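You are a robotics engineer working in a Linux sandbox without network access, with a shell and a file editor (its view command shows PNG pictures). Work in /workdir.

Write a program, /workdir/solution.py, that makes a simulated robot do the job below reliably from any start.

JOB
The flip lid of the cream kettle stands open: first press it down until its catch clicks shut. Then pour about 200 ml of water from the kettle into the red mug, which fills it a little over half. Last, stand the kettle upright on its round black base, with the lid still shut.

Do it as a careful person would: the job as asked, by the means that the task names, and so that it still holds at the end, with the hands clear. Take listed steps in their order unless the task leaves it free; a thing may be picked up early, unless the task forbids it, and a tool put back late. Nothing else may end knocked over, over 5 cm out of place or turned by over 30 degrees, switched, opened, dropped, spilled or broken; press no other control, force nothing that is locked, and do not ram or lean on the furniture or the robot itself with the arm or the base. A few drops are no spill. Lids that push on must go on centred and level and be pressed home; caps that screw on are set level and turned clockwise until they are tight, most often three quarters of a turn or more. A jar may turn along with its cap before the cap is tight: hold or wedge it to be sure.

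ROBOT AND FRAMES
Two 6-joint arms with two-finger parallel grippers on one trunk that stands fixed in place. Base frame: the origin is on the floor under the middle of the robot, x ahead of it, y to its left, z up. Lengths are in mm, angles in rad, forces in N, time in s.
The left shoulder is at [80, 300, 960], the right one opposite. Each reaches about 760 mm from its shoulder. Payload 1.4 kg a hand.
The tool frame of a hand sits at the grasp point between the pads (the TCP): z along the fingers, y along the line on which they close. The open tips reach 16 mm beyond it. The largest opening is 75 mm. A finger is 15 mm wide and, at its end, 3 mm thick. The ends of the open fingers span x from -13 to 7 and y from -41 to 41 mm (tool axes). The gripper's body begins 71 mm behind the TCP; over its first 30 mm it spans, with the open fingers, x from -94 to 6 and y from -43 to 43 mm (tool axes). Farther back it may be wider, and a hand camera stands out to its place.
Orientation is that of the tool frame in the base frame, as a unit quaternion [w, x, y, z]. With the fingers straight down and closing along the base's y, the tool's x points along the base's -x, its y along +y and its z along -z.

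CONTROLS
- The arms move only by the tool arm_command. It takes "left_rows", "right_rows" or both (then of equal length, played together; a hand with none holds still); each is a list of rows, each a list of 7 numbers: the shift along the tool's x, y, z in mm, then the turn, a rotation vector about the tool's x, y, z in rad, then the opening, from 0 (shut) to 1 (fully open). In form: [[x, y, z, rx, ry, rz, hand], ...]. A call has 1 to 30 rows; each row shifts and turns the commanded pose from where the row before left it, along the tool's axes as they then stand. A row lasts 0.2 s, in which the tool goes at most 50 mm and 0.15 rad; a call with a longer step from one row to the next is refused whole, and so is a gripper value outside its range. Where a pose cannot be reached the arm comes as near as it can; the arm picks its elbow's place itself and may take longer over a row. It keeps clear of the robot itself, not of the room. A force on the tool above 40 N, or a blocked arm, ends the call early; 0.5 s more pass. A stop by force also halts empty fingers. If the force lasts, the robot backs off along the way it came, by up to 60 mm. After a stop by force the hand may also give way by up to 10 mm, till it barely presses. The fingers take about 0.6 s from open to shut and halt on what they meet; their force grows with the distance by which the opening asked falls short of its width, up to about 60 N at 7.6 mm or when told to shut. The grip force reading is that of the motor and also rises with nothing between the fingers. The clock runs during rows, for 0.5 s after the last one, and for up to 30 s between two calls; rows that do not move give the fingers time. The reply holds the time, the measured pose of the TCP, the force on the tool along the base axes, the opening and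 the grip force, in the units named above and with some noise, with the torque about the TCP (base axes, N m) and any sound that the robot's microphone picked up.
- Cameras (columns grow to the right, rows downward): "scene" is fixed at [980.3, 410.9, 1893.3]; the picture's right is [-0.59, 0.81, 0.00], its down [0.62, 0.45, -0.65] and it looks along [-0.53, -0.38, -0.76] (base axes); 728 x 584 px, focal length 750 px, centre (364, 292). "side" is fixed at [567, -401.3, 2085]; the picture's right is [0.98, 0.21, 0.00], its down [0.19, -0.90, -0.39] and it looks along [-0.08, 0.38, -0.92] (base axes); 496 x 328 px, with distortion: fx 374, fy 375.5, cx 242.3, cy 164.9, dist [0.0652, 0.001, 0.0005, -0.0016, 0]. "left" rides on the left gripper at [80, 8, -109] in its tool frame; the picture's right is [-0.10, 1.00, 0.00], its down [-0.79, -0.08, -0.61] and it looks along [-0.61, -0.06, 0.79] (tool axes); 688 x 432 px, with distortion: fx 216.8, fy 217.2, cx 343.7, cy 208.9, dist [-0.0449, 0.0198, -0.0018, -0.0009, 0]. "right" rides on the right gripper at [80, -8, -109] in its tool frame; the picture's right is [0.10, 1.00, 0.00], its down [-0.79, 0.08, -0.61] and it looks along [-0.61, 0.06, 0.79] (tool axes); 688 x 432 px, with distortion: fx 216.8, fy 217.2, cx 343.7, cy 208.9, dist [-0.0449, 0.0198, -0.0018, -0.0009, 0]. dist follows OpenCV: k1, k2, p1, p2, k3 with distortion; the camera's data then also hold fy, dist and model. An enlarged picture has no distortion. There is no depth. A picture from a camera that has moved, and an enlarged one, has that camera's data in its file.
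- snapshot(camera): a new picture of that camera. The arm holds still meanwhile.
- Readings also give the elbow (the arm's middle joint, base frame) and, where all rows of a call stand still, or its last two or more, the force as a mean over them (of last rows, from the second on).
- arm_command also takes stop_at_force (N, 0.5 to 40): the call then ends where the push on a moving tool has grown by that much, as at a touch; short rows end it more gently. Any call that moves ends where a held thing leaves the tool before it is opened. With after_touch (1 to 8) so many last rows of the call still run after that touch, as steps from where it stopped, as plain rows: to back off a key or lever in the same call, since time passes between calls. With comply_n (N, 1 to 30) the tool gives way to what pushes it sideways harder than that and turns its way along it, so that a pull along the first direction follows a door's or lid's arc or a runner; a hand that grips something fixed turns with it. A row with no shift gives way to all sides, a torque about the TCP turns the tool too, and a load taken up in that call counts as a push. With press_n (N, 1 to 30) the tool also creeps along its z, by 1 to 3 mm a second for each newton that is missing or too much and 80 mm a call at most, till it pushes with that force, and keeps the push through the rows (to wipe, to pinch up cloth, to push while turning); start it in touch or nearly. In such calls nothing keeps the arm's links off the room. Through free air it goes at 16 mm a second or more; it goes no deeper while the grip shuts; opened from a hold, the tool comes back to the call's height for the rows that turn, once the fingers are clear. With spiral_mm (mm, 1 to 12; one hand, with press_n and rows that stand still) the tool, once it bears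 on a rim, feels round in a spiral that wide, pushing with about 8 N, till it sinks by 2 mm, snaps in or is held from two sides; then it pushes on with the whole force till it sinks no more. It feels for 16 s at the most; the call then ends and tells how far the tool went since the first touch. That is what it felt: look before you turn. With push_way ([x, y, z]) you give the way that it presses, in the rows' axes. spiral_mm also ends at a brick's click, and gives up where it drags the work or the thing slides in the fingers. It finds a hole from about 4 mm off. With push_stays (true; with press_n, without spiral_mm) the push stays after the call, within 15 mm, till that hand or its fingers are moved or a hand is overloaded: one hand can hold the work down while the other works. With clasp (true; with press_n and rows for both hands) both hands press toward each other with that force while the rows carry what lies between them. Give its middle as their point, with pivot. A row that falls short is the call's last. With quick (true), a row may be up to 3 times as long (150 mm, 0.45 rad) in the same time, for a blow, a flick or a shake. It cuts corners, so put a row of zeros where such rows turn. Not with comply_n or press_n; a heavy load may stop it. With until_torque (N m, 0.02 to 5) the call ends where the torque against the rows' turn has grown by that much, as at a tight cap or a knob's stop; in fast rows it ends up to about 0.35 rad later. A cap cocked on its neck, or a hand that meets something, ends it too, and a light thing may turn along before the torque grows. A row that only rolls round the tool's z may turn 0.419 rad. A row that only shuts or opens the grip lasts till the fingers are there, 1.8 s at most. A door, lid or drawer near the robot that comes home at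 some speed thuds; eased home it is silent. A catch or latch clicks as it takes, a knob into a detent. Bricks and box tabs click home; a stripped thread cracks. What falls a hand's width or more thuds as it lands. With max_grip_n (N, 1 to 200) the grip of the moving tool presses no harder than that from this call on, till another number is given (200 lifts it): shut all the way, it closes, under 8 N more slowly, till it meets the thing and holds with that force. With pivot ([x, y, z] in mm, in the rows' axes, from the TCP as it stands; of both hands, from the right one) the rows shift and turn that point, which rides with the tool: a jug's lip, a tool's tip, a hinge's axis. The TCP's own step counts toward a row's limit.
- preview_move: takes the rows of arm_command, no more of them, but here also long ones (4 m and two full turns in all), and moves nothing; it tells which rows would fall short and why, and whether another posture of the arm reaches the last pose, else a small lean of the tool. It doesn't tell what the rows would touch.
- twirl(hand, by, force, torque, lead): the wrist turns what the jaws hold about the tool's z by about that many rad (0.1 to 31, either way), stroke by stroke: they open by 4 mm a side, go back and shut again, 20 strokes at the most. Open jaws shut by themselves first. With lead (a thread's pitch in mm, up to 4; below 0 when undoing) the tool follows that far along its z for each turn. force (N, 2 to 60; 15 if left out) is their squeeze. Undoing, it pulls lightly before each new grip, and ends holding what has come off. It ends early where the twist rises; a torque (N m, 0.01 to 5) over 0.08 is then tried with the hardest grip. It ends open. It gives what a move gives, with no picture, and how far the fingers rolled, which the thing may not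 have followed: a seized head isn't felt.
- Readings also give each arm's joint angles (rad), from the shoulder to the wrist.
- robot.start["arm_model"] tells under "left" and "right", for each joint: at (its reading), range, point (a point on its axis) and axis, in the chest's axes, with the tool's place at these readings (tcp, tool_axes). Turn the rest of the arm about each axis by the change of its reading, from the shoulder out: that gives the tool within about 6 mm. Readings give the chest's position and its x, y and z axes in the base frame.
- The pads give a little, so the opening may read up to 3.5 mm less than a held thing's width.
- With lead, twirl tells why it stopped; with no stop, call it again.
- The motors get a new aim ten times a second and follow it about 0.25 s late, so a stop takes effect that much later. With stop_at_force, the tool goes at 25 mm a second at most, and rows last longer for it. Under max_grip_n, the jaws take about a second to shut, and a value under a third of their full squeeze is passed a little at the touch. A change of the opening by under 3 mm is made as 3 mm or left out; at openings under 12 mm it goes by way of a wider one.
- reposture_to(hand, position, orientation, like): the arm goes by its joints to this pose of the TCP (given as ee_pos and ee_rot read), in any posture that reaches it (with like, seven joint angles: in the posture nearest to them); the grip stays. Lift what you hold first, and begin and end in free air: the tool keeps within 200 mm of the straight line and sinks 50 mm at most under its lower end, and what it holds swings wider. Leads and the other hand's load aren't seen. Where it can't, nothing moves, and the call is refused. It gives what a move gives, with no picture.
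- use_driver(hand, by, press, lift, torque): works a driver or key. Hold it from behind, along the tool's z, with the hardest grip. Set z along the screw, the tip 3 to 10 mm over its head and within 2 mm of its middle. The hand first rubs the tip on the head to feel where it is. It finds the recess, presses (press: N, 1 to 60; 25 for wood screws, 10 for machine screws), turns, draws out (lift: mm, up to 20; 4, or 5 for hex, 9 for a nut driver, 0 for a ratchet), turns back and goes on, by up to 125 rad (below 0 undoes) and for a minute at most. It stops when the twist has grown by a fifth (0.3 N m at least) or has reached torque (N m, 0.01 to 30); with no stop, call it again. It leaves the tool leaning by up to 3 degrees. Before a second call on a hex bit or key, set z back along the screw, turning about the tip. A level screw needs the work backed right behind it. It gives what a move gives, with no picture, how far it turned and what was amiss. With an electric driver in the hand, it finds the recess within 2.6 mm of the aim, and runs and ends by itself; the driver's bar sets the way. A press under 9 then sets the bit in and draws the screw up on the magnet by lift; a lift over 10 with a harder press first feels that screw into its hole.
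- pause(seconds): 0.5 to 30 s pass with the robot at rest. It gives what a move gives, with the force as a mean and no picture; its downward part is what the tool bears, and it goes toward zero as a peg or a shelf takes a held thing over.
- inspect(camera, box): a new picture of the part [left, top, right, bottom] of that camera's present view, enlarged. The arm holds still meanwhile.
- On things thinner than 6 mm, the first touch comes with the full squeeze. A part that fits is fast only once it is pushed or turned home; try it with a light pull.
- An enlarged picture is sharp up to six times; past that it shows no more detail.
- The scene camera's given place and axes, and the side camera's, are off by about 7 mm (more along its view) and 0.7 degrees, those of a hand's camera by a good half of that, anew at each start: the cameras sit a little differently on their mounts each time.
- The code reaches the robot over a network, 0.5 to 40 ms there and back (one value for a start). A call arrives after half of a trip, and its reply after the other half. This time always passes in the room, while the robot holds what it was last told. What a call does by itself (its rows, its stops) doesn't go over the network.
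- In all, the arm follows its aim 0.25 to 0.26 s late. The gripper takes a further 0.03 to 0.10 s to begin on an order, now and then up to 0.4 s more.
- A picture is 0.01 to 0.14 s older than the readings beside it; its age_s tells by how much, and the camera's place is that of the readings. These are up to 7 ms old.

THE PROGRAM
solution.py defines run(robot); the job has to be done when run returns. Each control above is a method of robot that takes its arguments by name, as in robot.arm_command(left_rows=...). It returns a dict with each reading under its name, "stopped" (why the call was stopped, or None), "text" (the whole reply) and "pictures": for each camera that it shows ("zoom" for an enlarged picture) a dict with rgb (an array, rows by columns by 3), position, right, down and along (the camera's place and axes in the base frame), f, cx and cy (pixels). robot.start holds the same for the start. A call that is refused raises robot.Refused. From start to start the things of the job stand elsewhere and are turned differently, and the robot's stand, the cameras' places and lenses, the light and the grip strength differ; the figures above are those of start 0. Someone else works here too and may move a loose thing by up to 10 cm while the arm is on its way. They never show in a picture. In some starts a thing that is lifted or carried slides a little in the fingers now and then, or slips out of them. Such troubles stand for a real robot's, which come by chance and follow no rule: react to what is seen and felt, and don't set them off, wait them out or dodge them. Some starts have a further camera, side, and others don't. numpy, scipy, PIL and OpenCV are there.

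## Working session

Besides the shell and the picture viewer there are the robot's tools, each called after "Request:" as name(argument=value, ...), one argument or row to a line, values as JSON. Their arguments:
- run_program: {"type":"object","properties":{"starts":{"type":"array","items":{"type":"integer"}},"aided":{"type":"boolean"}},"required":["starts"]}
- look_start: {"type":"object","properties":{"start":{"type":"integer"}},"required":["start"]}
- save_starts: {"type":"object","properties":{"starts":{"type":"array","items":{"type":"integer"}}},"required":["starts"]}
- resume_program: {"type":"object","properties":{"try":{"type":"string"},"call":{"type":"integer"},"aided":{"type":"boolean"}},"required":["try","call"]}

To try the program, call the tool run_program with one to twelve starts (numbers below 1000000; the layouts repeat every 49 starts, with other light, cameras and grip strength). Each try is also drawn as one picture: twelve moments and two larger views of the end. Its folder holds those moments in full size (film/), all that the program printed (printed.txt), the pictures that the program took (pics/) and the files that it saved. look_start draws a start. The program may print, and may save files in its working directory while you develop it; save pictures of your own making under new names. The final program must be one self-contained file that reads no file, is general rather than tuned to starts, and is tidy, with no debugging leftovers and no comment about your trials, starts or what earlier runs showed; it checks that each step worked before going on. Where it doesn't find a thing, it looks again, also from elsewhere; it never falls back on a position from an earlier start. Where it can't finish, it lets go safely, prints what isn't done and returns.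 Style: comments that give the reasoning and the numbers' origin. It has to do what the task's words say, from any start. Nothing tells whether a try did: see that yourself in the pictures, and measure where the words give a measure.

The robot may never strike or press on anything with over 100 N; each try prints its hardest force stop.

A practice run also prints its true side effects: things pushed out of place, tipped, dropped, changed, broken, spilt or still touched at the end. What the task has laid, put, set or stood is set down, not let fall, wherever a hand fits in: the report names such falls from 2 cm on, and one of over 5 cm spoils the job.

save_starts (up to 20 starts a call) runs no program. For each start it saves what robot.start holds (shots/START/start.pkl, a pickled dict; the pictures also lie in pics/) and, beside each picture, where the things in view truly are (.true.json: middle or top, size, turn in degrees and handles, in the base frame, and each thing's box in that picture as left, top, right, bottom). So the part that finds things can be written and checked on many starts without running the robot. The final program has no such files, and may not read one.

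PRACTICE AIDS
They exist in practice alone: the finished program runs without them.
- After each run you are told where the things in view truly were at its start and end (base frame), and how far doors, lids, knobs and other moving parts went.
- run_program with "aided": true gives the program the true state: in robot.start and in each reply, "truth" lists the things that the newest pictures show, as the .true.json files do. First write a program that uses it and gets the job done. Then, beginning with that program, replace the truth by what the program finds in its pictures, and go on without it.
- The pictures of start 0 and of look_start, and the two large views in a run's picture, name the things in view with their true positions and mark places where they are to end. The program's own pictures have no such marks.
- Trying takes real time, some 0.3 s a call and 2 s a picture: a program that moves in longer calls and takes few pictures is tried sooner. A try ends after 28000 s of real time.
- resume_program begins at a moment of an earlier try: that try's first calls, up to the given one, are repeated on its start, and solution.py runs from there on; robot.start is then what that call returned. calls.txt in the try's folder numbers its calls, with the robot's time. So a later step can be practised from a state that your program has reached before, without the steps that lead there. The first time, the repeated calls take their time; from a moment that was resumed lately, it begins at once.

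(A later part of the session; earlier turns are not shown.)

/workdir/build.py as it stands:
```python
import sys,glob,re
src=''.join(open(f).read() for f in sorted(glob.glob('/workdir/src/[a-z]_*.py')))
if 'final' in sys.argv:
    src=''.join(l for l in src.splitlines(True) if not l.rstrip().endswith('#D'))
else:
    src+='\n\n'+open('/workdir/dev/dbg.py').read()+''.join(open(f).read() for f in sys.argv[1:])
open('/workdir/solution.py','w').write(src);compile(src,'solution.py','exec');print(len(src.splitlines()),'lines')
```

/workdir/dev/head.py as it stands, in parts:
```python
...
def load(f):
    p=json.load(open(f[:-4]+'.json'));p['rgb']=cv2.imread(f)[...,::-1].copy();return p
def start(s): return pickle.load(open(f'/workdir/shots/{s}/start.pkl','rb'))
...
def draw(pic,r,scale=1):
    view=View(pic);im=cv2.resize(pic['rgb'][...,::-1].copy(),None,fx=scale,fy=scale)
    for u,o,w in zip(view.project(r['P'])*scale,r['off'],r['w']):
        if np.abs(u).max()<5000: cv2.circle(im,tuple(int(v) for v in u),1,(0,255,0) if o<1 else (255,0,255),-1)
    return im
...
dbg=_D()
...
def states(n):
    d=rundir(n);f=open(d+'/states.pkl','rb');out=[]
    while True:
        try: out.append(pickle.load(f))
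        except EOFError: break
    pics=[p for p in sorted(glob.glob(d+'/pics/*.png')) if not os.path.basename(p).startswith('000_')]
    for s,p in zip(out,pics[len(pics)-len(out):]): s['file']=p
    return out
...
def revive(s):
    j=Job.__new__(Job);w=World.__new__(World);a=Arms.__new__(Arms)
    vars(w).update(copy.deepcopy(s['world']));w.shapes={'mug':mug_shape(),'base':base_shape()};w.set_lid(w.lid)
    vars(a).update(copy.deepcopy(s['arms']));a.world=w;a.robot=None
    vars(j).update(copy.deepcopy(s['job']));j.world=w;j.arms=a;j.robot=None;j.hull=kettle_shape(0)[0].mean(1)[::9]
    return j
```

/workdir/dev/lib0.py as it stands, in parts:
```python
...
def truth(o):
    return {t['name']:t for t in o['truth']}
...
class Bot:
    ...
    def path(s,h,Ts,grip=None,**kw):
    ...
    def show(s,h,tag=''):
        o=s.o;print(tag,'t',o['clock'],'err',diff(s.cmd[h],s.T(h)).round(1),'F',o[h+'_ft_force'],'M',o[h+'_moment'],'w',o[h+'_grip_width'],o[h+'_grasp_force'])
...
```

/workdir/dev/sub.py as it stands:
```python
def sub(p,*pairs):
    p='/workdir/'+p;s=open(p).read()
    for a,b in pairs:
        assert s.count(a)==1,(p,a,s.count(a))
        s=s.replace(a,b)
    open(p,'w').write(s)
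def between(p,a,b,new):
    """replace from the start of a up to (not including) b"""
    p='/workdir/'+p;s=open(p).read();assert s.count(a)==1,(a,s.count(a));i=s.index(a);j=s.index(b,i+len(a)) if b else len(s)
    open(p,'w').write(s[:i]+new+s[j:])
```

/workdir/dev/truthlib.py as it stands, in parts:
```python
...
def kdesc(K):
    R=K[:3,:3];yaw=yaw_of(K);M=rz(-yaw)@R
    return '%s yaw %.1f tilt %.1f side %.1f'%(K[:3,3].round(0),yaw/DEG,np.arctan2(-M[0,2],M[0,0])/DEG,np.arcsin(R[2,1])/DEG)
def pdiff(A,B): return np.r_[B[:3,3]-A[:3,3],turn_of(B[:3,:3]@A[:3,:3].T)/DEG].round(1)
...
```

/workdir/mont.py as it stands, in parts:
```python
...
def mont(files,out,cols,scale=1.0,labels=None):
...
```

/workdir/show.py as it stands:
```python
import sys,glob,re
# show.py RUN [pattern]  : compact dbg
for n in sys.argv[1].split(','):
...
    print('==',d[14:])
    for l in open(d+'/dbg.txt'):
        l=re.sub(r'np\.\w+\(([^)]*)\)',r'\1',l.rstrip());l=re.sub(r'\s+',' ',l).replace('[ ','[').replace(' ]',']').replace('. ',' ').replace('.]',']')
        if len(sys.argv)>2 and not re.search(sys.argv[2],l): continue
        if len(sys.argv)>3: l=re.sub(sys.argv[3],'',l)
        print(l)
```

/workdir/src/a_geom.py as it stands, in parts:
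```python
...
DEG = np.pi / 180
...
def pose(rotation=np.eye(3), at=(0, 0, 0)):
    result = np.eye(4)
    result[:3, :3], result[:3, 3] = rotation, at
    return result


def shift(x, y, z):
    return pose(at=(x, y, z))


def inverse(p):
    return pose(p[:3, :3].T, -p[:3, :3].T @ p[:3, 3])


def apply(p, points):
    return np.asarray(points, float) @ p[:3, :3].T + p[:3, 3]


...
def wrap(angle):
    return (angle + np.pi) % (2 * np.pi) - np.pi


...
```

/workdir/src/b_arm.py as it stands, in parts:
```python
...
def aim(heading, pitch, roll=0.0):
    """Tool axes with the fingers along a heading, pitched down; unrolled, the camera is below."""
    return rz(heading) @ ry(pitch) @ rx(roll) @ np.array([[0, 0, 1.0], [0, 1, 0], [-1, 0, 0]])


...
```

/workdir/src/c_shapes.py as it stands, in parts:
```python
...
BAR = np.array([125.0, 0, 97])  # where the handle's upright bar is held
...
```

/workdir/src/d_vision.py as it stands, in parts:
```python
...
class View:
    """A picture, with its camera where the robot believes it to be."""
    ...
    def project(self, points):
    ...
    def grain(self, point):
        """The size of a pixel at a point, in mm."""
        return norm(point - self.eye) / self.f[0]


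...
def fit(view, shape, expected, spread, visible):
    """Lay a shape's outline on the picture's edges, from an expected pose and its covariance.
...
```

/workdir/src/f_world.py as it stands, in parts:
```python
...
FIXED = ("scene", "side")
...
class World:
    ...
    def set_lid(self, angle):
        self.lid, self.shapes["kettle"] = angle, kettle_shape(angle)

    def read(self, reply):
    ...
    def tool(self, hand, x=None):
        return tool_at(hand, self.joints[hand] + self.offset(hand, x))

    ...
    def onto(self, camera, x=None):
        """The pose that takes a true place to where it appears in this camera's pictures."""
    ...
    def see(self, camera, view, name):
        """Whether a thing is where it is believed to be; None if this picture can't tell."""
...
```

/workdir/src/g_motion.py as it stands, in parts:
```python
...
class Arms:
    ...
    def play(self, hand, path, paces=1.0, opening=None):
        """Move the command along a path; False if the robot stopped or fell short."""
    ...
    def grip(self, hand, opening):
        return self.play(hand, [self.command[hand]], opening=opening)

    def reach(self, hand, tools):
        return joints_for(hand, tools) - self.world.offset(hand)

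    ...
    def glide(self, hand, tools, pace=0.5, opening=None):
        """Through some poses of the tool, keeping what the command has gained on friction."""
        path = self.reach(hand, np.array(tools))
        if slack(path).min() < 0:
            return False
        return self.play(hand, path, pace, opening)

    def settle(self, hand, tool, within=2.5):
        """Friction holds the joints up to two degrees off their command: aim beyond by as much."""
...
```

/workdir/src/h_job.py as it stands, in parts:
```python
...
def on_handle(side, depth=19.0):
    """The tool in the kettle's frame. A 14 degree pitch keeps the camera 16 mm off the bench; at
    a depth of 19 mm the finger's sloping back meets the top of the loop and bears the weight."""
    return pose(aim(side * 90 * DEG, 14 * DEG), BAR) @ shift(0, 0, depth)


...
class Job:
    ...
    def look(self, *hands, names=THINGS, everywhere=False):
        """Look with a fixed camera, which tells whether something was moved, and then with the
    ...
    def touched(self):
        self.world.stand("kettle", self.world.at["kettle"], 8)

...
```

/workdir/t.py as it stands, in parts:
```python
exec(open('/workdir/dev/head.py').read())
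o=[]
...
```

```bash
cd /workdir
python - <<'E'
from dev.sub import *
sub('show.py',("""    d=sorted(glob.glob('/workdir/runs/%03d_*'%int(n)))[0];print('==',d[14:])
    for l in open(d+'/dbg.txt'):""","""  n,_,s=n.partition('_')
  for d in sorted(glob.glob('/workdir/runs/%03d_start%s'%(int(n),s or '*')),key=lambda d:int(d.split('start')[1])):
    print('==',d[14:])
    for l in open(d+'/dbg.txt'):"""))
sub('dev/head.py',("def rundir(n): return sorted(glob.glob('/workdir/runs/%03d_*'%n))[0]","def rundir(n): n,_,s=str(n).partition('_');return sorted(glob.glob('/workdir/runs/%03d_start%s'%(int(n),s or '*')))[0]"))
E
python show.py 22_0 . ' err \[[^]]*\]'
```

```text
== 022_start0
3 15s found [629 46 929] yaw -178.0 tilt 0.1 side 0.0
3 15s lid plan 9 left True [0.75 -0.63 -0.21] [-0.64 -0.77 -0]
6 19s approach ['base', 'kettle'] [628 47 929] yaw -178.0 tilt 0.1 side 0.0
9 26s heard: : click
12 29s swept click=True [628 47 930] yaw -178.0 tilt -0.0 side 0.0
13 29s lid edges 40 0
14 29s take ('right', 1) now -36.16 ('left', -55, 70)
17 34s approach ['kettle'] [629 47 930] yaw -178.1 tilt 0.0 side 0.0
23 38s pinch w 21.8 [627 47 930] yaw -178.0 tilt -0.0 side 0.0
28 46s spun [623 42 931] yaw -111.0 tilt -0.2 side -0.1
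29 46s take ('right', 1) now 0.80 None
33 54s approach ['kettle', 'mug'] [624 42 931] yaw -110.8 tilt -0.3 side 0.1
45 62s grasp w 20.8 bar [-0.8 -0.6 -19.3] [625 41 930] yaw -109.9 tilt -0.5 side -0.1 grip [-0.2 0.1 -0.9 -0.1 -2.7 -0.5]
46 62s pour 0.136 224.0
48 70s dq [0.2 3.2 2.8 8.5 2.6 1] model [0 2.8 3.1 7.5 2.7 0.7] q [11 -8 98 17 -70 -56]
50 70s carried [362 -413 1083] yaw -135.8 tilt 64.8 side -0.8 off [1.4 1.2 -1.8 0.7 0.5 0.2] grip [1 -2.1 0.1 0.1 -3.6 -0.8]
59 75s pour 68.0 [0 0] [363 -413 1063] yaw -135.5 tilt 67.8 side -0.4 lip [-1 -5 38] grip [0.7 -2.4 0 0.1 -3.8 -0.8]
66 79s pour 70.0 [0 0] [359 -413 1070] yaw -135.6 tilt 69.5 side 0.1 lip [-4 -6 39] grip [0.1 -2.1 0.1 0.1 -4 -0.7]
73 83s pour 72.0 [0 0] [361 -413 1071] yaw -135.8 tilt 71.4 side 0.3 lip [-2 -7 32] grip [-0.3 -1.5 0.2 0.1 -4.3 -0.4]
84 89s pour 74.0 [0 0 0 0] [360 -412 1071] yaw -136.1 tilt 74.1 side -0.2 lip [-2 -5 23] grip [0.4 -1 0.2 0.1 -4.1 -0.4]
95 95s pour 76.0 [0 0 0 0] [360 -411 1080] yaw -135.8 tilt 75.7 side -0.4 lip [-4 -5 25] grip [0.1 -1.1 -0.3 0 -4.1 -0.6]
116 106s pour 78.0 [0 0 92 100 102 106 113 112 114] [362 -410 1090] yaw -136.2 tilt 78.0 side -0.0 lip [-2 -6 27] grip [0.6 -1 -0.2 0.2 -4 -0.5]
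131 115s pour 80.0 [130 134 141 150 151 148] [362 -409 1099] yaw -136.3 tilt 79.8 side 0.4 lip [-2 -6 31] grip [0.7 -0.7 -0.8 0.2 -3.9 -0.4]
140 120s pour 81.5 [167 167 167] [363 -408 1104] yaw -136.4 tilt 81.3 side 0.4 lip [-1 -4 32] grip [0.6 -0.7 -0.5 0.2 -3.9 -0.4]
148 125s poured scene 183 [369 -406 1067] yaw -137.0 tilt 64.1 side 1.7 lip [10 1 58] grip [0.8 -1 -0.1 -0.1 -4.2 -0.5]
149 125s base {('left', 1): 1.0, ('left', -1): 1.0, ('right', 1): -36.16, ('right', -1): -36.16}
149 125s set down 109 984 1.0 1.0
151 135s dq [-0.1 -0.6 0.3 1.1 0.5 0.3] model [0 4.6 3.6 14.4 -1 -7.2] q [35 27 93 -12 -26 1]
153 135s carried [538 97 928] yaw -80.3 tilt 0.7 side -0.6 off [-2.4 -3.1 -2.5 -0.8 0.4 -0.3] grip [-0.5 0.3 -0.4 0 -3.7 0.1]
158 140s let go [538 97 926] yaw -79.6 tilt 0.6 side -0.2
159 140s take ('left', 1) now 1.00 None
163 148s approach ['kettle'] [538 97 927] yaw -79.6 tilt 0.6 side -0.2
175 156s grasp w 20.8 bar [0.2 0.3 -17.8] [540 95 930] yaw -77.5 tilt -0.6 side -0.2 grip [1.1 -1.2 0.5 -0.1 -3.2 -2]
178 164s dq [-0.1 -0 0.4 0.8 0.4 -1] model [0 3.3 2.7 6.6 -3.2 -7.1] q [-21 17 103 -12 32 -13]
180 164s carried [536 299 943] yaw -73.8 tilt 0.0 side -1.5 off [-4.8 -0.8 -5.6 -0.4 1.4 1.2] grip [0.7 -2.7 -0.1 0.5 -3.3 -2.5]
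180 164s seat [-4.8 -0.7 -5.6]
183 168s hop [536 300 943] yaw -73.1 tilt 0.4 side -1.1 off [-5 -0 -6.2 -0.7 0.9 0.7] grip [0.1 -2.5 1 0.8 -3.5 -2.4]
183 168s seat [-5 0 -6.2]
186 173s hop [535 301 943] yaw -72.6 tilt 0.4 side -1.0 off [-5.9 0.7 -6.4 -0.7 0.8 0.5] grip [0.4 -2.3 1.2 0.7 -3.4 -2.2]
186 173s seat [-5.9 0.7 -6.4]
189 177s hop [537 300 943] yaw -71.9 tilt 0.4 side -1.0 off [-4.4 -0.2 -6.5 -0.6 0.8 0.6] grip [-0.6 -1.6 1.4 0.8 -3.4 -2.1]
189 177s seat [-4.4 -0.2 -6.5]
192 182s hop [536 300 943] yaw -71.5 tilt 0.3 side -1.2 off [-4.9 0 -5.9 -0.6 1 0.4] grip [0.4 -2 1.1 0.8 -3.5 -2.2]
192 182s seat [-4.9 0 -5.9]
195 186s hop [536 301 943] yaw -70.7 tilt 0.3 side -0.8 off [-5.4 0.5 -6.3 -0.5 0.7 0.8] grip [0.2 -2 1.6 0.9 -3.4 -2.1]
200 191s let go [537 301 942] yaw -69.9 tilt 0.5 side -0.3
204 196s lid edges 64 7
204 196s end [537 301 942] yaw -70.1 tilt 0.5 side -0.3
```

```bash
cd /workdir; python show.py 22_3 '^(?!.*(pour \d|dq))' ' tilt \S+ side \S+' | cut -c1-170 | head -80
```

```text
== 022_start3
3 15s found [609 -58 929] yaw 4.5 err [7.4 5.2 -0.9 -0.1 -0 0.1]
3 15s lid plan 4 right False [0.77 0.64 0] [0.64 -0.77 -0]
7 20s approach ['base', 'kettle'] [602 -67 929] yaw 4.8 err [0.2 -3.4 -1 -0.2 -0.1 0.3]
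9 24s heard: : click
12 27s swept click=True [602 -67 930] yaw 4.8 err [0.2 -3.4 -0 -0.1 -0 0.3]
13 27s lid edges 50 1
15 27s take ('right', 1) now -36.16 ('right', 40, -60)
19 32s approach ['kettle'] [602 -68 930] yaw 4.9 err [0.2 -4 -0.4 -0.1 -0 0.4]
26 37s pinch w 21.9 [601 -68 930] yaw 4.9 err [-0.4 -4.7 -0.3 -0.1 -0 0.5]
31 43s spun [602 -60 930] yaw -50.8 err [-1.3 -4.8 0.1 0.1 -0.1 0.2]
32 43s take ('right', 1) now 0.86 None
36 48s approach ['kettle'] [602 -60 930] yaw -50.8 err [-1.4 -4.6 -0.4 0.1 -0 0.1]
49 55s grasp w 21.1 bar [2 -0.7 -14.5] [606 -61 930] yaw -48.1 err [-1 -5.5 -0.3 -0.4 -0.5 -0.5] grip [0 -3.8 3.1 0.4 -2.2 -2.6]
55 58s let go [605 -61 930] yaw -46.7 err [-2.3 -5 -0.3 0.1 0.3 0.2]
57 58s take ('right', 1) now 0.39 ('left', -45, -10)
61 65s approach ['kettle'] [606 -62 929] yaw -46.8 err [-1.7 -5.8 -0.5 0 0.4 0.1]
70 72s pinch w 22.4 [608 -64 929] yaw -47.0 err [1.4 -7.6 -0.7 -0 0.1 -0.5]
75 75s spun [606 -62 930] yaw -54.8 err [1.1 -8 -0.5 -0.1 0.2 -0.2]
76 75s take ('right', 1) now 1.00 None
81 82s approach ['kettle'] [606 -62 929] yaw -54.8 err [1.2 -7.9 -0.7 -0.1 0.2 -0.2]
95 89s grasp w 21.1 bar [0.3 -1.1 -14.9] [610 -63 930] yaw -52.0 err [1.4 -8.8 -0.8 -0.5 -0.4 -0.9] grip [-0.3 -3.8 1.4 0.5 -2.3 -2.6]
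101 92s let go [610 -63 930] yaw -50.4 err [0.7 -7.9 -0.1 0.1 0.2 -0.2]
103 92s take ('right', 1) now 0.63 None
107 94s approach ['kettle'] [609 -63 930] yaw -50.5 err [0.6 -7.9 -0.3 0.1 0.2 -0.2]
119 101s grasp w 21.1 bar [-0.2 0.6 -13.1] [614 -63 930] yaw -47.1 err [1.2 -9.2 -1.1 -0.6 -0.5 -0.7] grip [1.5 -5.8 1.3 -0.1 -2.5 -3.3]
125 104s let go [613 -63 930] yaw -45.4 err [1.1 -8.5 0 0.2 0 -0.1]
127 104s take ('right', 1) now 0.08 ('left', -30, -15)
131 111s approach ['kettle'] [613 -63 929] yaw -45.4 err [1 -8.5 -0.5 0.1 0.1 -0.2]
138 117s pinch w 22.7 [614 -64 929] yaw -45.5 err [2.1 -9.4 -0.6 0 0.1 -0.5]
143 120s spun [613 -60 930] yaw -57.5 err [1.4 -10 -0.4 -0 0.1 -0.4]
144 120s take ('right', 1) now 1.00 None
148 127s approach ['kettle'] [614 -60 929] yaw -57.5 err [1.5 -9.8 -0.6 0 0.1 -0.4]
160 134s grasp w 21.1 bar [0.4 -0.7 -14.5] [618 -62 930] yaw -54.4 err [3 -11.4 -1.2 -0.6 -0.7 -1.2] grip [0.2 -4.3 1.5 0.1 -2.4 -2.9]
166 137s let go [618 -61 930] yaw -52.3 err [1.3 -9.8 0.3 0.3 0.2 -0.4]
168 137s take ('right', 1) now 0.56 None
172 138s approach ['kettle'] [618 -61 930] yaw -52.3 err [1.2 -9.7 0.2 0.3 0.3 -0.4]
185 145s grasp w 21.1 bar [-0.8 -0.7 -13.6] [622 -61 931] yaw -48.8 err [2.3 -10.8 -0.8 -0.4 -0.6 -1] grip [0.2 -5.4 0.5 -0 -2.4 -3.1]
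191 149s let go [622 -62 930] yaw -47.4 err [1.7 -10.7 -0.1 0.1 -0.2 -0.3]
193 149s take ('right', 1) now 0.01 ('right', 0, -15)
197 153s approach ['kettle'] [622 -62 930] yaw -47.4 err [1.4 -10.8 -0.4 -0.1 -0.1 -0.3]
207 160s pinch w 22.1 [622 -62 930] yaw -47.4 err [1.1 -12.1 -0.4 -0.1 0.1 0.1]
212 164s spun [622 -59 930] yaw -60.3 err [0.8 -11.5 -0.3 0.1 -0.1 -0.3]
213 164s take ('right', 1) now 1.00 None
216 169s approach ['kettle'] [622 -59 930] yaw -60.3 err [1 -11.2 -0.4 0.1 -0.1 -0.3]
231 178s grasp w 21.1 bar [-0.7 -0.3 -14.3] [626 -60 930] yaw -57.1 err [0.1 -11.5 -0 -0.2 0 -1] grip [0.6 -4.7 0.6 0.3 -2.3 -3.2]
236 181s let go [626 -59 931] yaw -55.5 err [1.2 -11.3 0.6 0.3 -0.1 -0.4]
236 181s SETBACK can't get hold of the kettle's handle
239 186s take ('right', 1) now 0.63 None
243 189s approach ['kettle'] [626 -59 930] yaw -55.7 err [1.1 -11.3 -0.3 0 0 -0.6]
256 196s grasp w 21.1 bar [-0.7 -0.2 -13.7] [630 -61 931] yaw -52.3 err [1.2 -13.1 -1 -0.8 -0.5 -1] grip [0.7 -5.2 0.7 0.3 -2.5 -3.2]
262 200s let go [630 -60 930] yaw -50.8 err [0.9 -11.3 -0.1 0.2 0.1 -0.6]
264 200s take ('right', 1) now 0.10 ('right', 5, -15)
268 204s approach ['kettle'] [630 -60 930] yaw -50.9 err [0.6 -11.5 -0.4 -0 0.1 -0.6]
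274 209s pinch w 22.4 [630 -60 929] yaw -50.9 err [0.7 -11.8 -0.6 -0 0 -0.2]
280 213s spun [631 -57 929] yaw -63.5 err [-0.2 -11.5 -0.5 0 0.1 -0.2]
282 213s take ('right', 1) now 1.00 None
285 216s approach ['kettle'] [631 -57 929] yaw -63.5 err [-0.1 -11.3 -0.7 0 0 -0.2]
297 223s grasp w 21.3 bar [-0.5 -0.8 -13.1] [636 -59 930] yaw -60.1 err [0.1 -13.2 -1 -0.6 -0.2 -0.7] grip [0.1 -5.8 0.9 -0.1 -2.2 -3.4]
302 226s let go [636 -58 930] yaw -58.0 err [0.4 -11.6 0.1 0.3 -0.2 -0]
303 226s take ('right', 1) now 0.57 None
306 229s approach ['kettle'] [636 -57 930] yaw -58.1 err [0.3 -11.1 -0 0.3 -0.2 -0]
318 235s grasp w 21.1 bar [-0.7 -1 -14.3] [639 -59 930] yaw -55.1 err [0.4 -12.9 -0.7 -0.3 -0.5 -0.6] grip [-0.2 -4.7 0.4 -0 -2.4 -2.7]
323 239s let go [639 -58 930] yaw -53.5 err [0.5 -10.6 0.3 0.5 -0.2 -0.4]
324 239s take ('right', 1) now 0.10 ('right', 60, -65)
328 243s approach ['kettle'] [639 -59 930] yaw -53.8 err [0.1 -11.2 -0.3 0 0.1 -0.6]
339 252s pinch w 21.9 [639 -59 930] yaw -53.8 err [1.2 -12.2 -0.5 -0 0.1 -0.6]
345 258s spun [638 -57 930] yaw -115.5 err [0.2 -12.6 -0.5 0.1 0.2 -0.8]
347 258s take ('right', 1) now 0.77 None
350 261s approach ['kettle'] [638 -57 929] yaw -115.5 err [0.2 -12.6 -0.6 0.1 0.2 -0.7]
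362 268s grasp w 20.8 bar [-1.6 -0.1 -17.2] [639 -59 930] yaw -113.4 err [-0.5 -11.9 -0 0.1 -0 -0.3] grip [0.6 -2.1 -1.1 -0 -2.9 -1.7]
368 277s carried [317 -384 1082] yaw -121.4 err [-1.8 -6.5 0.2 0.6 -0.2 -0.7] off [8.4 3.5 -4.1 0.5 -1 0.6] grip [-0.2 -0.6 -0 -0.3 -3.7 -0.5]
368 277s vantage 340 18 329.0
405 299s miss right kettle [139 0.44 15.85]
476 337s miss right kettle [141 0.44 23.13]
485 342s poured left 193 [318 -388 1071] yaw -122.0 err [-0.6 -8.3 0.4 0.5 -0.3 -0.7] lip [3 -7 61] grip [-0.6 -1 0.8 0.1 -4 -0.4]
488 347s base {('left', 1): 1.0, ('left', -1): 1.0, ('right', 1): 0.35, ('right', -1): 0.36}
488 347s set down 55 254 1.0 1.0
492 355s carried [442 34 928] yaw -99.5 err [3.4 -10.3 -3.2 0 0 -0.9] off [1.8 -6.1 -2.5 -0.5 0.2 0.5] grip [-0.8 -2.6 -0.2 -0.4 -4 -1.9]
497 359s let go [442 33 928] yaw -99.5 err [3.4 -11.7 -2.2 -0.4 0.2 -0.8]
```

```bash
cd /workdir; cat > t.py <<'E'
exec(open('/workdir/dev/head.py').read())
for run,hand,calls in (('22_0','right',(45,)),('22_0','left',(175,)),('22_3','right',(49,119,362))):
    S=states(run);S=[s for s in S if s['kind']=='snapshot']
    for c in calls:
        i=[k for k,s in enumerate(S) if s['calls']==c-1][0]
        ks=[k for k in range(i-8,i+1) if S[k]['camera']==hand][-2:]
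        for k in ks:
            s=S[k];j=revive(s);w=j.world;v=View(load(s['file']));pre=inverse(w.at['kettle'])@w.tool(hand);w.see(hand,v,'kettle')
            G=inverse(w.at['kettle'])@w.tool(hand)
            print(run,hand,os.path.basename(s['file']),'pre',pdiff(on_handle(1,0),pre)[:3],'post',pdiff(on_handle(1,0),G),'dq',((w.joints[hand]-j.arms.command[hand])/DEG).round(1),'q',(w.joints[hand]/DEG).round(),np.round(w.last,2)[:2])
E
python t.py | sed 's/  */ /g'
```

```text
22_0 right 045_right.png pre [-0.7 12.2 -2.8] post [-0.3 12.7 -3.3 0.3 0.1 0.2] dq [ 0.1 -0.8 0.6 -0.1 -0.3 -0.2] q [ 34. 33. 82. -1. -54. 17.] [174. 0.76]
22_0 right 049_right.png pre [-0.4 18. -4.5] post [-0.2 18.5 -5.4 -0.1 -2.7 -0.5] dq [ 0.5 -0.9 0.3 0.9 -0.7 -1.8] q [ 34. 35. 80. 1. -53. 15.] [137. 0.81]
22_0 left 183_left.png pre [ 0.9 11.7 -0.7] post [ 1.4 12. -1.3 0.3 -0.4 0. ] dq [-0.2 -0.8 0.7 -0.2 0.3 0.1] q [-44. 39. 71. 3. 51. -19.] [149. 0.87]
22_0 left 187_left.png pre [ 1.3 16.5 -5.1] post [ 1.1 17.3 -4.1 -0.1 -3.2 -2. ] dq [-0.4 -0.6 0.1 0.3 0.2 -1.7] q [-43. 41. 68. 3. 50. -20.] [119. 0.92]
22_3 right 048_right.png pre [ 1.3 11.8 -2.4] post [ 2. 12.3 -1.6 -0.1 -0.2 -0.1] dq [-0.2 -0.7 0.5 -0.3 0.1 -0.4] q [ 6. 41. 70. -5. 32. -4.] [163. 0.79]
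22_3 right 052_right.png pre [-0.5 13.5 -2.1] post [ 0. 14.6 -1.4 0.4 -2.2 -2.6] dq [-0.3 -1. 0.3 -0.2 0. -2. ] q [ 7. 43. 66. -5. 31. -5.] [132. 0.86]
22_3 right 121_right.png pre [ 0.4 12.2 -3.5] post [ 1.5 12.5 -2.8 0.2 0.1 0.1] dq [-0.3 -0.9 1.1 -0.9 0.4 -0.3] q [ 6. 43. 66. -4. 33. -4.] [165. 0.78]
22_3 right 125_right.png pre [ 0.5 11.5 -4.1] post [ 1.5 12.6 -3.3 -0.1 -2.5 -3.3] dq [-0.3 -1. 0.6 -0.1 0. -2.2] q [ 7. 45. 62. -2. 32. -6.] [131. 0.88]
22_3 right 365_right.png pre [-1. 11.6 -4.7] post [-1. 12.3 -4.8 -0. 0.1 -0. ] dq [ 0.1 -0.5 0.1 1.1 -0.2 0.4] q [ 26. 24. 95. -10. -49. 23.] [164. 0.76]
22_3 right 369_right.png pre [ 1.4 15.6 -6. ] post [ 0.6 16.3 -5.7 -0. -2.9 -1.7] dq [ 0.3 -0.5 0.1 1.2 -0.6 -1.8] q [ 25. 25. 94. -10. -49. 20.] [133. 0.86]
```

```bash
cd /workdir; cat > dev/res.py <<'E'

import copy as _copy
def resumed(robot,run,calls):
    import glob
    n,_,s=run.partition('_');d=glob.glob('/workdir/runs/%03d_start%s'%(int(n),s or '*'))[0];f=open(d+'/states.pkl','rb')
    while True:
        s=pickle.load(f)
        if s['calls']==calls: break
    robot=dbg.wrap(robot);dbg.calls=calls;dbg.truth=s['truth']
    robot.start=pickle.load(open('/workdir/shots/%s/start.pkl'%d.split('start')[1],'rb'))
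    j=Job(robot);vars(j.world).update(s['world']);j.world.set_lid(j.world.lid);vars(j.arms).update(s['arms']);vars(j).update(s['job']);dbg.job=j
    return j
E
cat > dev/x.py <<'E'
def run(robot):
    j=resumed(robot,'22_3',113);w=j.world;a=j.arms;hand='right'
    def rep(t):
        j.touched();j.look(hand,names=['kettle']);print(t,pdiff(on_handle(1,0),inverse(w.at['kettle'])@w.tool(hand)),kdesc(dbg.truth['kettle']),'w',w.width[hand])
    rep('a');K=w.at['kettle'];lead=a.command[hand]-w.joints[hand]
    for d in (16,20,25):
        a.play(hand,[a.reach(hand,K@on_handle(1,d))+lead],0.2);rep(d)
    for g in (.55,.45,.38,.3,0):
        a.grip(hand,g);rep(g)
E
python - <<'E'
exec(open('/workdir/dev/head.py').read())
print([(s['calls'],s['camera']) for s in states('22_3') if 105<s['calls']<120])
E
python build.py dev/res.py dev/x.py
```

```text
[(106, 'right'), (109, 'scene'), (110, 'right'), (113, 'scene'), (114, 'right'), (117, 'scene'), (118, 'right')]
1652 lines
```

Request:
resume_program(
  try="runs/022_start3",
  call=113,
  aided=true,
)

```text
start 3: the program ran to its end; ended at 108 s after 26 calls; force stops 0; side effects: kettle is still touched; picture: runs/023_start3/film.png
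truly, at the start (base frame, mm): kettle lid middle [655.0, -59.0, 1186.0], turned to 81.8 degrees (shut 0.0, open 82.0); kettle middle [633.0, -61.0, 1028.0], turned 5.0 degrees; mug middle [426.0, -212.0, 977.0], turned -83.0 degrees; kettle base middle [585.0, 187.0, 942.0], turned 48.0 degrees; battery pack middle [542.0, 594.0, 966.0], turned 138.0 degrees; assembly bench third drawer middle [556.0, 200.0, 762.0], slid to 0.0 (shut 0.0, open 379.0); cordless drill pack right latch middle [575.0, 571.0, 1000.0], turned to -0.0 degrees (shut 0.0, open 8.0); bench sponge middle [650.0, -450.0, 945.0]; assembly bench fourth drawer middle [556.0, -400.0, 762.0], slid to 0.0 (shut 0.0, open 379.0)
truly, at the end (base frame, mm): kettle lid middle [615.0, -57.0, 1129.0], turned to -0.0 degrees (shut 0.0, open 82.0); kettle middle [634.0, -78.0, 1028.0], turned -46.0 degrees; mug middle [426.0, -212.0, 977.0], turned -83.0 degrees; kettle base middle [585.0, 187.0, 942.0], turned 48.0 degrees; cartridge fuse middle [710.0, -210.0, 941.0], turned -100.0 degrees; kettle switch middle [582.0, -162.0, 952.0], turned to 0.0 degrees (shut 0.0, open 14.0); cartridge fuse middle [710.0, -310.0, 941.0], turned -74.0 degrees; drilling jig clamp middle [918.0, -180.0, 983.0], turned to -0.0 degrees (shut 0.0, open 90.0); drilling jig wing screw middle [978.0, -180.0, 1000.0], turned to 0.0 degrees (shut 0.0, open 1440.0); fuse tester middle [880.0, -320.0, 980.0], turned -90.0 degrees; drilling jig clamp foot middle [978.0, -180.0, 969.0], slid to 0.0 (shut 0.0, open 5.0); cartridge fuse middle [710.0, -410.0, 941.0], turned -106.0 degrees; fuse tester test button middle [855.0, -375.0, 962.0], slid to -0.0 (shut 0.0, open 5.0); bench sponge middle [650.0, -450.0, 945.0]; assembly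 bench fourth drawer middle [556.0, -400.0, 762.0], slid to 0.0 (shut 0.0, open 379.0); flange jig left bolt middle [850.0, -510.0, 970.0], turned to 0.0 degrees (shut 0.0, open 720.0)
truly, parts that move: kettle lid turns from 0 (shut) to 82 (open) degrees: 81.8 at the start, -0 to 81.8 on the way, -0 at the end; assembly bench third drawer slides from 0 (shut) to 379 (open) mm: 0 at the start, 0 to 0 on the way, 0 at the end; cordless drill pack right latch turns from 0 (shut) to 8 (open) degrees: -0 at the start, -0 to -0 on the way, -0 at the end; assembly bench fourth drawer slides from 0 (shut) to 379 (open) mm: 0 at the start, 0 to 0 on the way, 0 at the end; kettle switch turns from 0 (shut) to 14 (open) degrees: 0 at the start, 0 to 0 on the way, 0 at the end; drilling jig clamp turns from 0 (shut) to 90 (open) degrees: -0 at the start, -0 to -0 on the way, -0 at the end; drilling jig wing screw turns from 0 (shut) to 1440 (open) degrees: 0 at the start, 0 to 0 on the way, 0 at the end; fuse tester test button slides from 0 (shut) to 5 (open) mm: -0 at the start, -0 to -0 on the way, -0 at the end
a [ 1.6 13.3 -3.2  0.2  0.3  0.2] [609. -55. 930.] yaw -50.2 tilt 0.0 side 0.0 w 52.1
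16 [ 0.9 14.2 -2.8 -0.   0.2 -0.2] [609. -54. 930.] yaw -50.1 tilt -0.0 side 0.1 w 52.1
20 [ 1.6 13.5 -3.3 -0.1  0.2 -1.4] [610. -54. 930.] yaw -48.9 tilt 0.0 side 0.2 w 52.1
25 [ 2.4 12.1 -3.7  0.1  0.1 -3.2] [611. -54. 930.] yaw -47.1 tilt -0.1 side -0.1 w 52.1
0.55 [ 1.5 12.2 -3.8 -0.   0.2 -3.6] [613. -54. 930.] yaw -47.1 tilt 0.1 side 0.1 w 41.0
0.45 [ 1.1 12.4 -4.7 -0.1  0.3 -3.5] [612. -54. 930.] yaw -46.6 tilt 0.0 side 0.1 w 34.0
0.38 [ 1.1 12.6 -5.6 -0.3  0.1 -3.7] [612. -54. 930.] yaw -46.7 tilt -0.2 side -0.0 w 28.9
0.3 [ 0.5 13.  -3.3  0.  -2.9 -3.2] [612. -55. 930.] yaw -45.8 tilt 0.1 side -0.1 w 21.3
0 [ 0.6 13.2 -4.6 -0.1 -2.9 -3.2] [612. -55. 930.] yaw -45.8 tilt 0.1 side -0.1 w 21.3
```

```bash
cd /workdir; cat > dev/x.py <<'E'
def run(robot):
    j=resumed(robot,'22_3',113);w=j.world;a=j.arms;hand='right'
    def rep(t):
        j.touched();j.look(hand,names=['kettle']);print(t,pdiff(on_handle(1,0),inverse(w.at['kettle'])@w.tool(hand)),kdesc(dbg.truth['kettle'])[:28],'w',w.width[hand])
    j.look(hand,names=['kettle'])
    for name,off,g,pitch in (('low',(0,0,-7),.7,14),('narrow',(0,0,0),.5,14),('out',(7,0,0),.7,14),('p8',(0,0,3),.7,8)):
        def T(d): return w.at['kettle']@pose(aim(90*DEG,pitch*DEG),BAR+off)@shift(0,0,d)
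        a.glide(hand,[T(0)],opening=g);a.settle(hand,T(4));j.look(hand,names=['kettle']);a.settle(hand,T(4),1.5)
        lead=a.command[hand]-w.joints[hand];a.play(hand,[a.reach(hand,T(27))+lead],0.2);rep(name)
        if name=='low':
            for cam in FIXED:
                v=View(robot.start['pictures'][cam]) if 0 else View(j.robot.start['pictures'][cam]);P=apply(w.onto(cam)@w.at['kettle'],[110,-30,110]);u=v.project(P);r=150/v.grain(P)
                j.robot.inspect(camera=cam,box=[int(x) for x in np.r_[np.clip(u-r,0,v.size-9),np.clip(u+r,9,v.size)]])
E
python build.py dev/res.py dev/x.py
```

```text
1656 lines
```

Request:
resume_program(
  try="runs/022_start3",
  call=113,
  aided=true,
)

```text
start 3: the program ran to its end; ended at 120 s after 42 calls; force stops 0; side effects: kettle is still touched; picture: runs/024_start3/film.png
truly, at the start (base frame, mm): kettle lid middle [655.0, -59.0, 1186.0], turned to 81.8 degrees (shut 0.0, open 82.0); kettle middle [633.0, -61.0, 1028.0], turned 5.0 degrees; mug middle [426.0, -212.0, 977.0], turned -83.0 degrees; kettle base middle [585.0, 187.0, 942.0], turned 48.0 degrees; battery pack middle [542.0, 594.0, 966.0], turned 138.0 degrees; assembly bench third drawer middle [556.0, 200.0, 762.0], slid to 0.0 (shut 0.0, open 379.0); cordless drill pack right latch middle [575.0, 571.0, 1000.0], turned to -0.0 degrees (shut 0.0, open 8.0); bench sponge middle [650.0, -450.0, 945.0]; assembly bench fourth drawer middle [556.0, -400.0, 762.0], slid to 0.0 (shut 0.0, open 379.0)
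truly, at the end (base frame, mm): kettle lid middle [620.0, -57.0, 1129.0], turned to -0.0 degrees (shut 0.0, open 82.0); kettle middle [640.0, -76.0, 1028.0], turned -42.0 degrees; mug middle [426.0, -212.0, 977.0], turned -83.0 degrees; kettle base middle [585.0, 187.0, 942.0], turned 48.0 degrees; cartridge fuse middle [710.0, -210.0, 941.0], turned -100.0 degrees; kettle switch middle [594.0, -164.0, 952.0], turned to 0.0 degrees (shut 0.0, open 14.0); drilling jig clamp middle [918.0, -180.0, 983.0], turned to -0.0 degrees (shut 0.0, open 90.0); cartridge fuse middle [710.0, -310.0, 941.0], turned -74.0 degrees; drilling jig wing screw middle [978.0, -180.0, 1000.0], turned to 0.0 degrees (shut 0.0, open 1440.0); drilling jig clamp foot middle [978.0, -180.0, 969.0], slid to 0.0 (shut 0.0, open 5.0); fuse tester middle [880.0, -320.0, 980.0], turned -90.0 degrees; fuse tester test button middle [855.0, -375.0, 962.0], slid to -0.0 (shut 0.0, open 5.0); cartridge fuse middle [710.0, -410.0, 941.0], turned -106.0 degrees; bench sponge middle [650.0, -450.0, 945.0]; flange jig left bolt middle [850.0, -510.0, 970.0], turned to 0.0 degrees (shut 0.0, open 720.0); assembly bench fourth drawer middle [556.0, -400.0, 762.0], slid to 0.0 (shut 0.0, open 379.0)
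truly, parts that move: kettle lid turns from 0 (shut) to 82 (open) degrees: 81.8 at the start, -0 to 81.8 on the way, -0 at the end; assembly bench third drawer slides from 0 (shut) to 379 (open) mm: 0 at the start, 0 to 0 on the way, 0 at the end; cordless drill pack right latch turns from 0 (shut) to 8 (open) degrees: -0 at the start, -0 to -0 on the way, -0 at the end; assembly bench fourth drawer slides from 0 (shut) to 379 (open) mm: 0 at the start, 0 to 0 on the way, 0 at the end; kettle switch turns from 0 (shut) to 14 (open) degrees: 0 at the start, 0 to 0 on the way, 0 at the end; drilling jig clamp turns from 0 (shut) to 90 (open) degrees: -0 at the start, -0 to -0 on the way, -0 at the end; drilling jig wing screw turns from 0 (shut) to 1440 (open) degrees: 0 at the start, 0 to 0 on the way, 0 at the end; fuse tester test button slides from 0 (shut) to 5 (open) mm: -0 at the start, -0 to -0 on the way, -0 at the end
low [ 5.1 15.2  5.9  1.6 -1.2 -2. ] [611. -54. 930.] yaw -47.9 t w 52.1
narrow [ 3.1 12.4 13.2  1.4 -1.2 -3.3] [614. -55. 930.] yaw -45.0 t w 38.1
out [13.3 13.6 -2.3  0.3 -0.4 -2.1] [616. -54. 930.] yaw -43.1 t w 52.9
p8 [ 3.4 18.5 19.5  7.4 -1.1 -1.2] [616. -55. 930.] yaw -41.9 t w 52.9
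```

```bash
cd /workdir; python show.py 22_3 'pour|^4[89]|^5' ' (side|yaw) \S+| grip.*| \[\d+ -\d+ 1\d+\]' | cut -c1-150 | tail -32; cat > t.py <<'E'
exec(open('/workdir/dev/head.py').read())
S=states('22_3');ims=[]
for s in S:
    if s['calls'] in (404,475) : 
        j=revive(s);p=load(s['file']);j.world.see(s['camera'],View(p),'kettle');ims.append(draw(p,fit.last))
Z=[s for s in S if s['kind']=='inspect'];ims+=[cv2.imread(Z[i]['file']) for i in (-12,-1)]
mont(ims,'v/a.png',2,.85)
E
python t.py
```

```text
== 022_start3
49 55s grasp w 21.1 bar [2 -0.7 -14.5] [606 -61 930] tilt -0.2 err [-1 -5.5 -0.3 -0.4 -0.5 -0.5]
55 58s let go [605 -61 930] tilt -0.2 err [-2.3 -5 -0.3 0.1 0.3 0.2]
57 58s take ('right', 1) now 0.39 ('left', -45, -10)
363 268s pour 0.109 236.00000000000003
380 286s pour 68.0 [0 0] tilt 67.1 err [-0.4 -7.4 -0.4 0.4 -0.3 -0.4] lip [2 -9 44]
387 290s pour 70.0 [0 0] tilt 69.1 err [-1.7 -7.1 -0.2 0.2 0 -0.8] lip [-3 -7 40]
394 293s pour 72.0 [0 0] tilt 70.6 err [-1.6 -6.9 -0.3 0.2 0 -0.8] lip [-4 -9 39]
405 299s pour 74.0 [0 0 0 0] tilt 72.7 err [-0.9 -6.6 -1.9 0.6 -0.1 -0.5] lip [-5 -11 30]
416 305s pour 76.0 [0 0 0 0] tilt 75.1 err [-0.6 -7 -1.1 0.2 -0.4 -0.6] lip [-6 -10 24]
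433 314s pour 78.0 [53 62 72 80 82 87 86] tilt 77.4 err [-0.4 -7.2 -1.1 -0 -0.3 -0.5] lip [-7 -10 28]
450 323s pour 80.0 [104 116 119 122 127 127 130] tilt 79.1 err [-0.7 -6.4 -0.8 -0.1 -0.1 -0.5] lip [-4 -13 33]
465 331s pour 82.0 [150 155 161 166 169 170] tilt 81.2 err [-0.3 -7.3 -0.4 -0.5 -0.1 -0.3] lip [-4 -13 33]
476 337s pour 82.9 [181 185 188 189] tilt 81.8 err [0.2 -7.1 -1.1 -0.5 -0.2 -0.3] lip [-5 -11 35]
485 342s poured left 193 tilt 63.3 err [-0.6 -8.3 0.4 0.5 -0.3 -0.7] lip [3 -7 61]
488 347s base {('left', 1): 1.0, ('left', -1): 1.0, ('right', 1): 0.35, ('right', -1): 0.36}
488 347s set down 55 254 1.0 1.0
490 355s dq [-0.3 -0.1 0 0.8 0.4 0.9] model [0 3.6 3.6 14.4 1.5 -6.7] q [48 1 122 -9 -57 24]
492 355s carried [442 34 928] tilt 0.5 err [3.4 -10.3 -3.2 0 0 -0.9] off [1.8 -6.1 -2.5 -0.5 0.2 0.5]
497 359s let go [442 33 928] tilt 0.3 err [3.4 -11.7 -2.2 -0.4 0.2 -0.8]
498 359s take ('left', 1) now 0.17 None
502 369s approach ['kettle', 'mug'] [443 33 927] tilt 0.4 err [4.5 -11.3 -3.5 -0.5 0.2 -0.9]
514 376s grasp w 20.5 bar [-2.5 -3.5 -20.8] [444 29 930] tilt -0.6 err [4.6 -13.3 -2.5 -1.5 -0.2 -0.8]
517 384s dq [-0.2 -0.2 -0.1 1.4 -0.1 -0.3] model [0 3.9 3.4 12.4 -1.6 -5.5] q [-23 15 106 -11 -7 -0]
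519 384s carried [588 173 946] tilt 0.0 err [5.6 -15.6 -2.6 -0.6 -0.2 -0.4] off [-2.3 1.4 -2.6 0.6 1.1 0.3]
519 384s seat [-2.4 1.4 -2.6]
524 388s let go [591 172 944] tilt -0.1 err [5.7 -14.6 -2.6 -0.3 0 -0.7]
524 388s go left spread 0.6 short -0 [35 104]
528 393s lid edges 60 31
528 393s end [591 172 944] tilt -0.2 err [5.8 -14.8 -2.4 -0.3 -0 -0.8]
```

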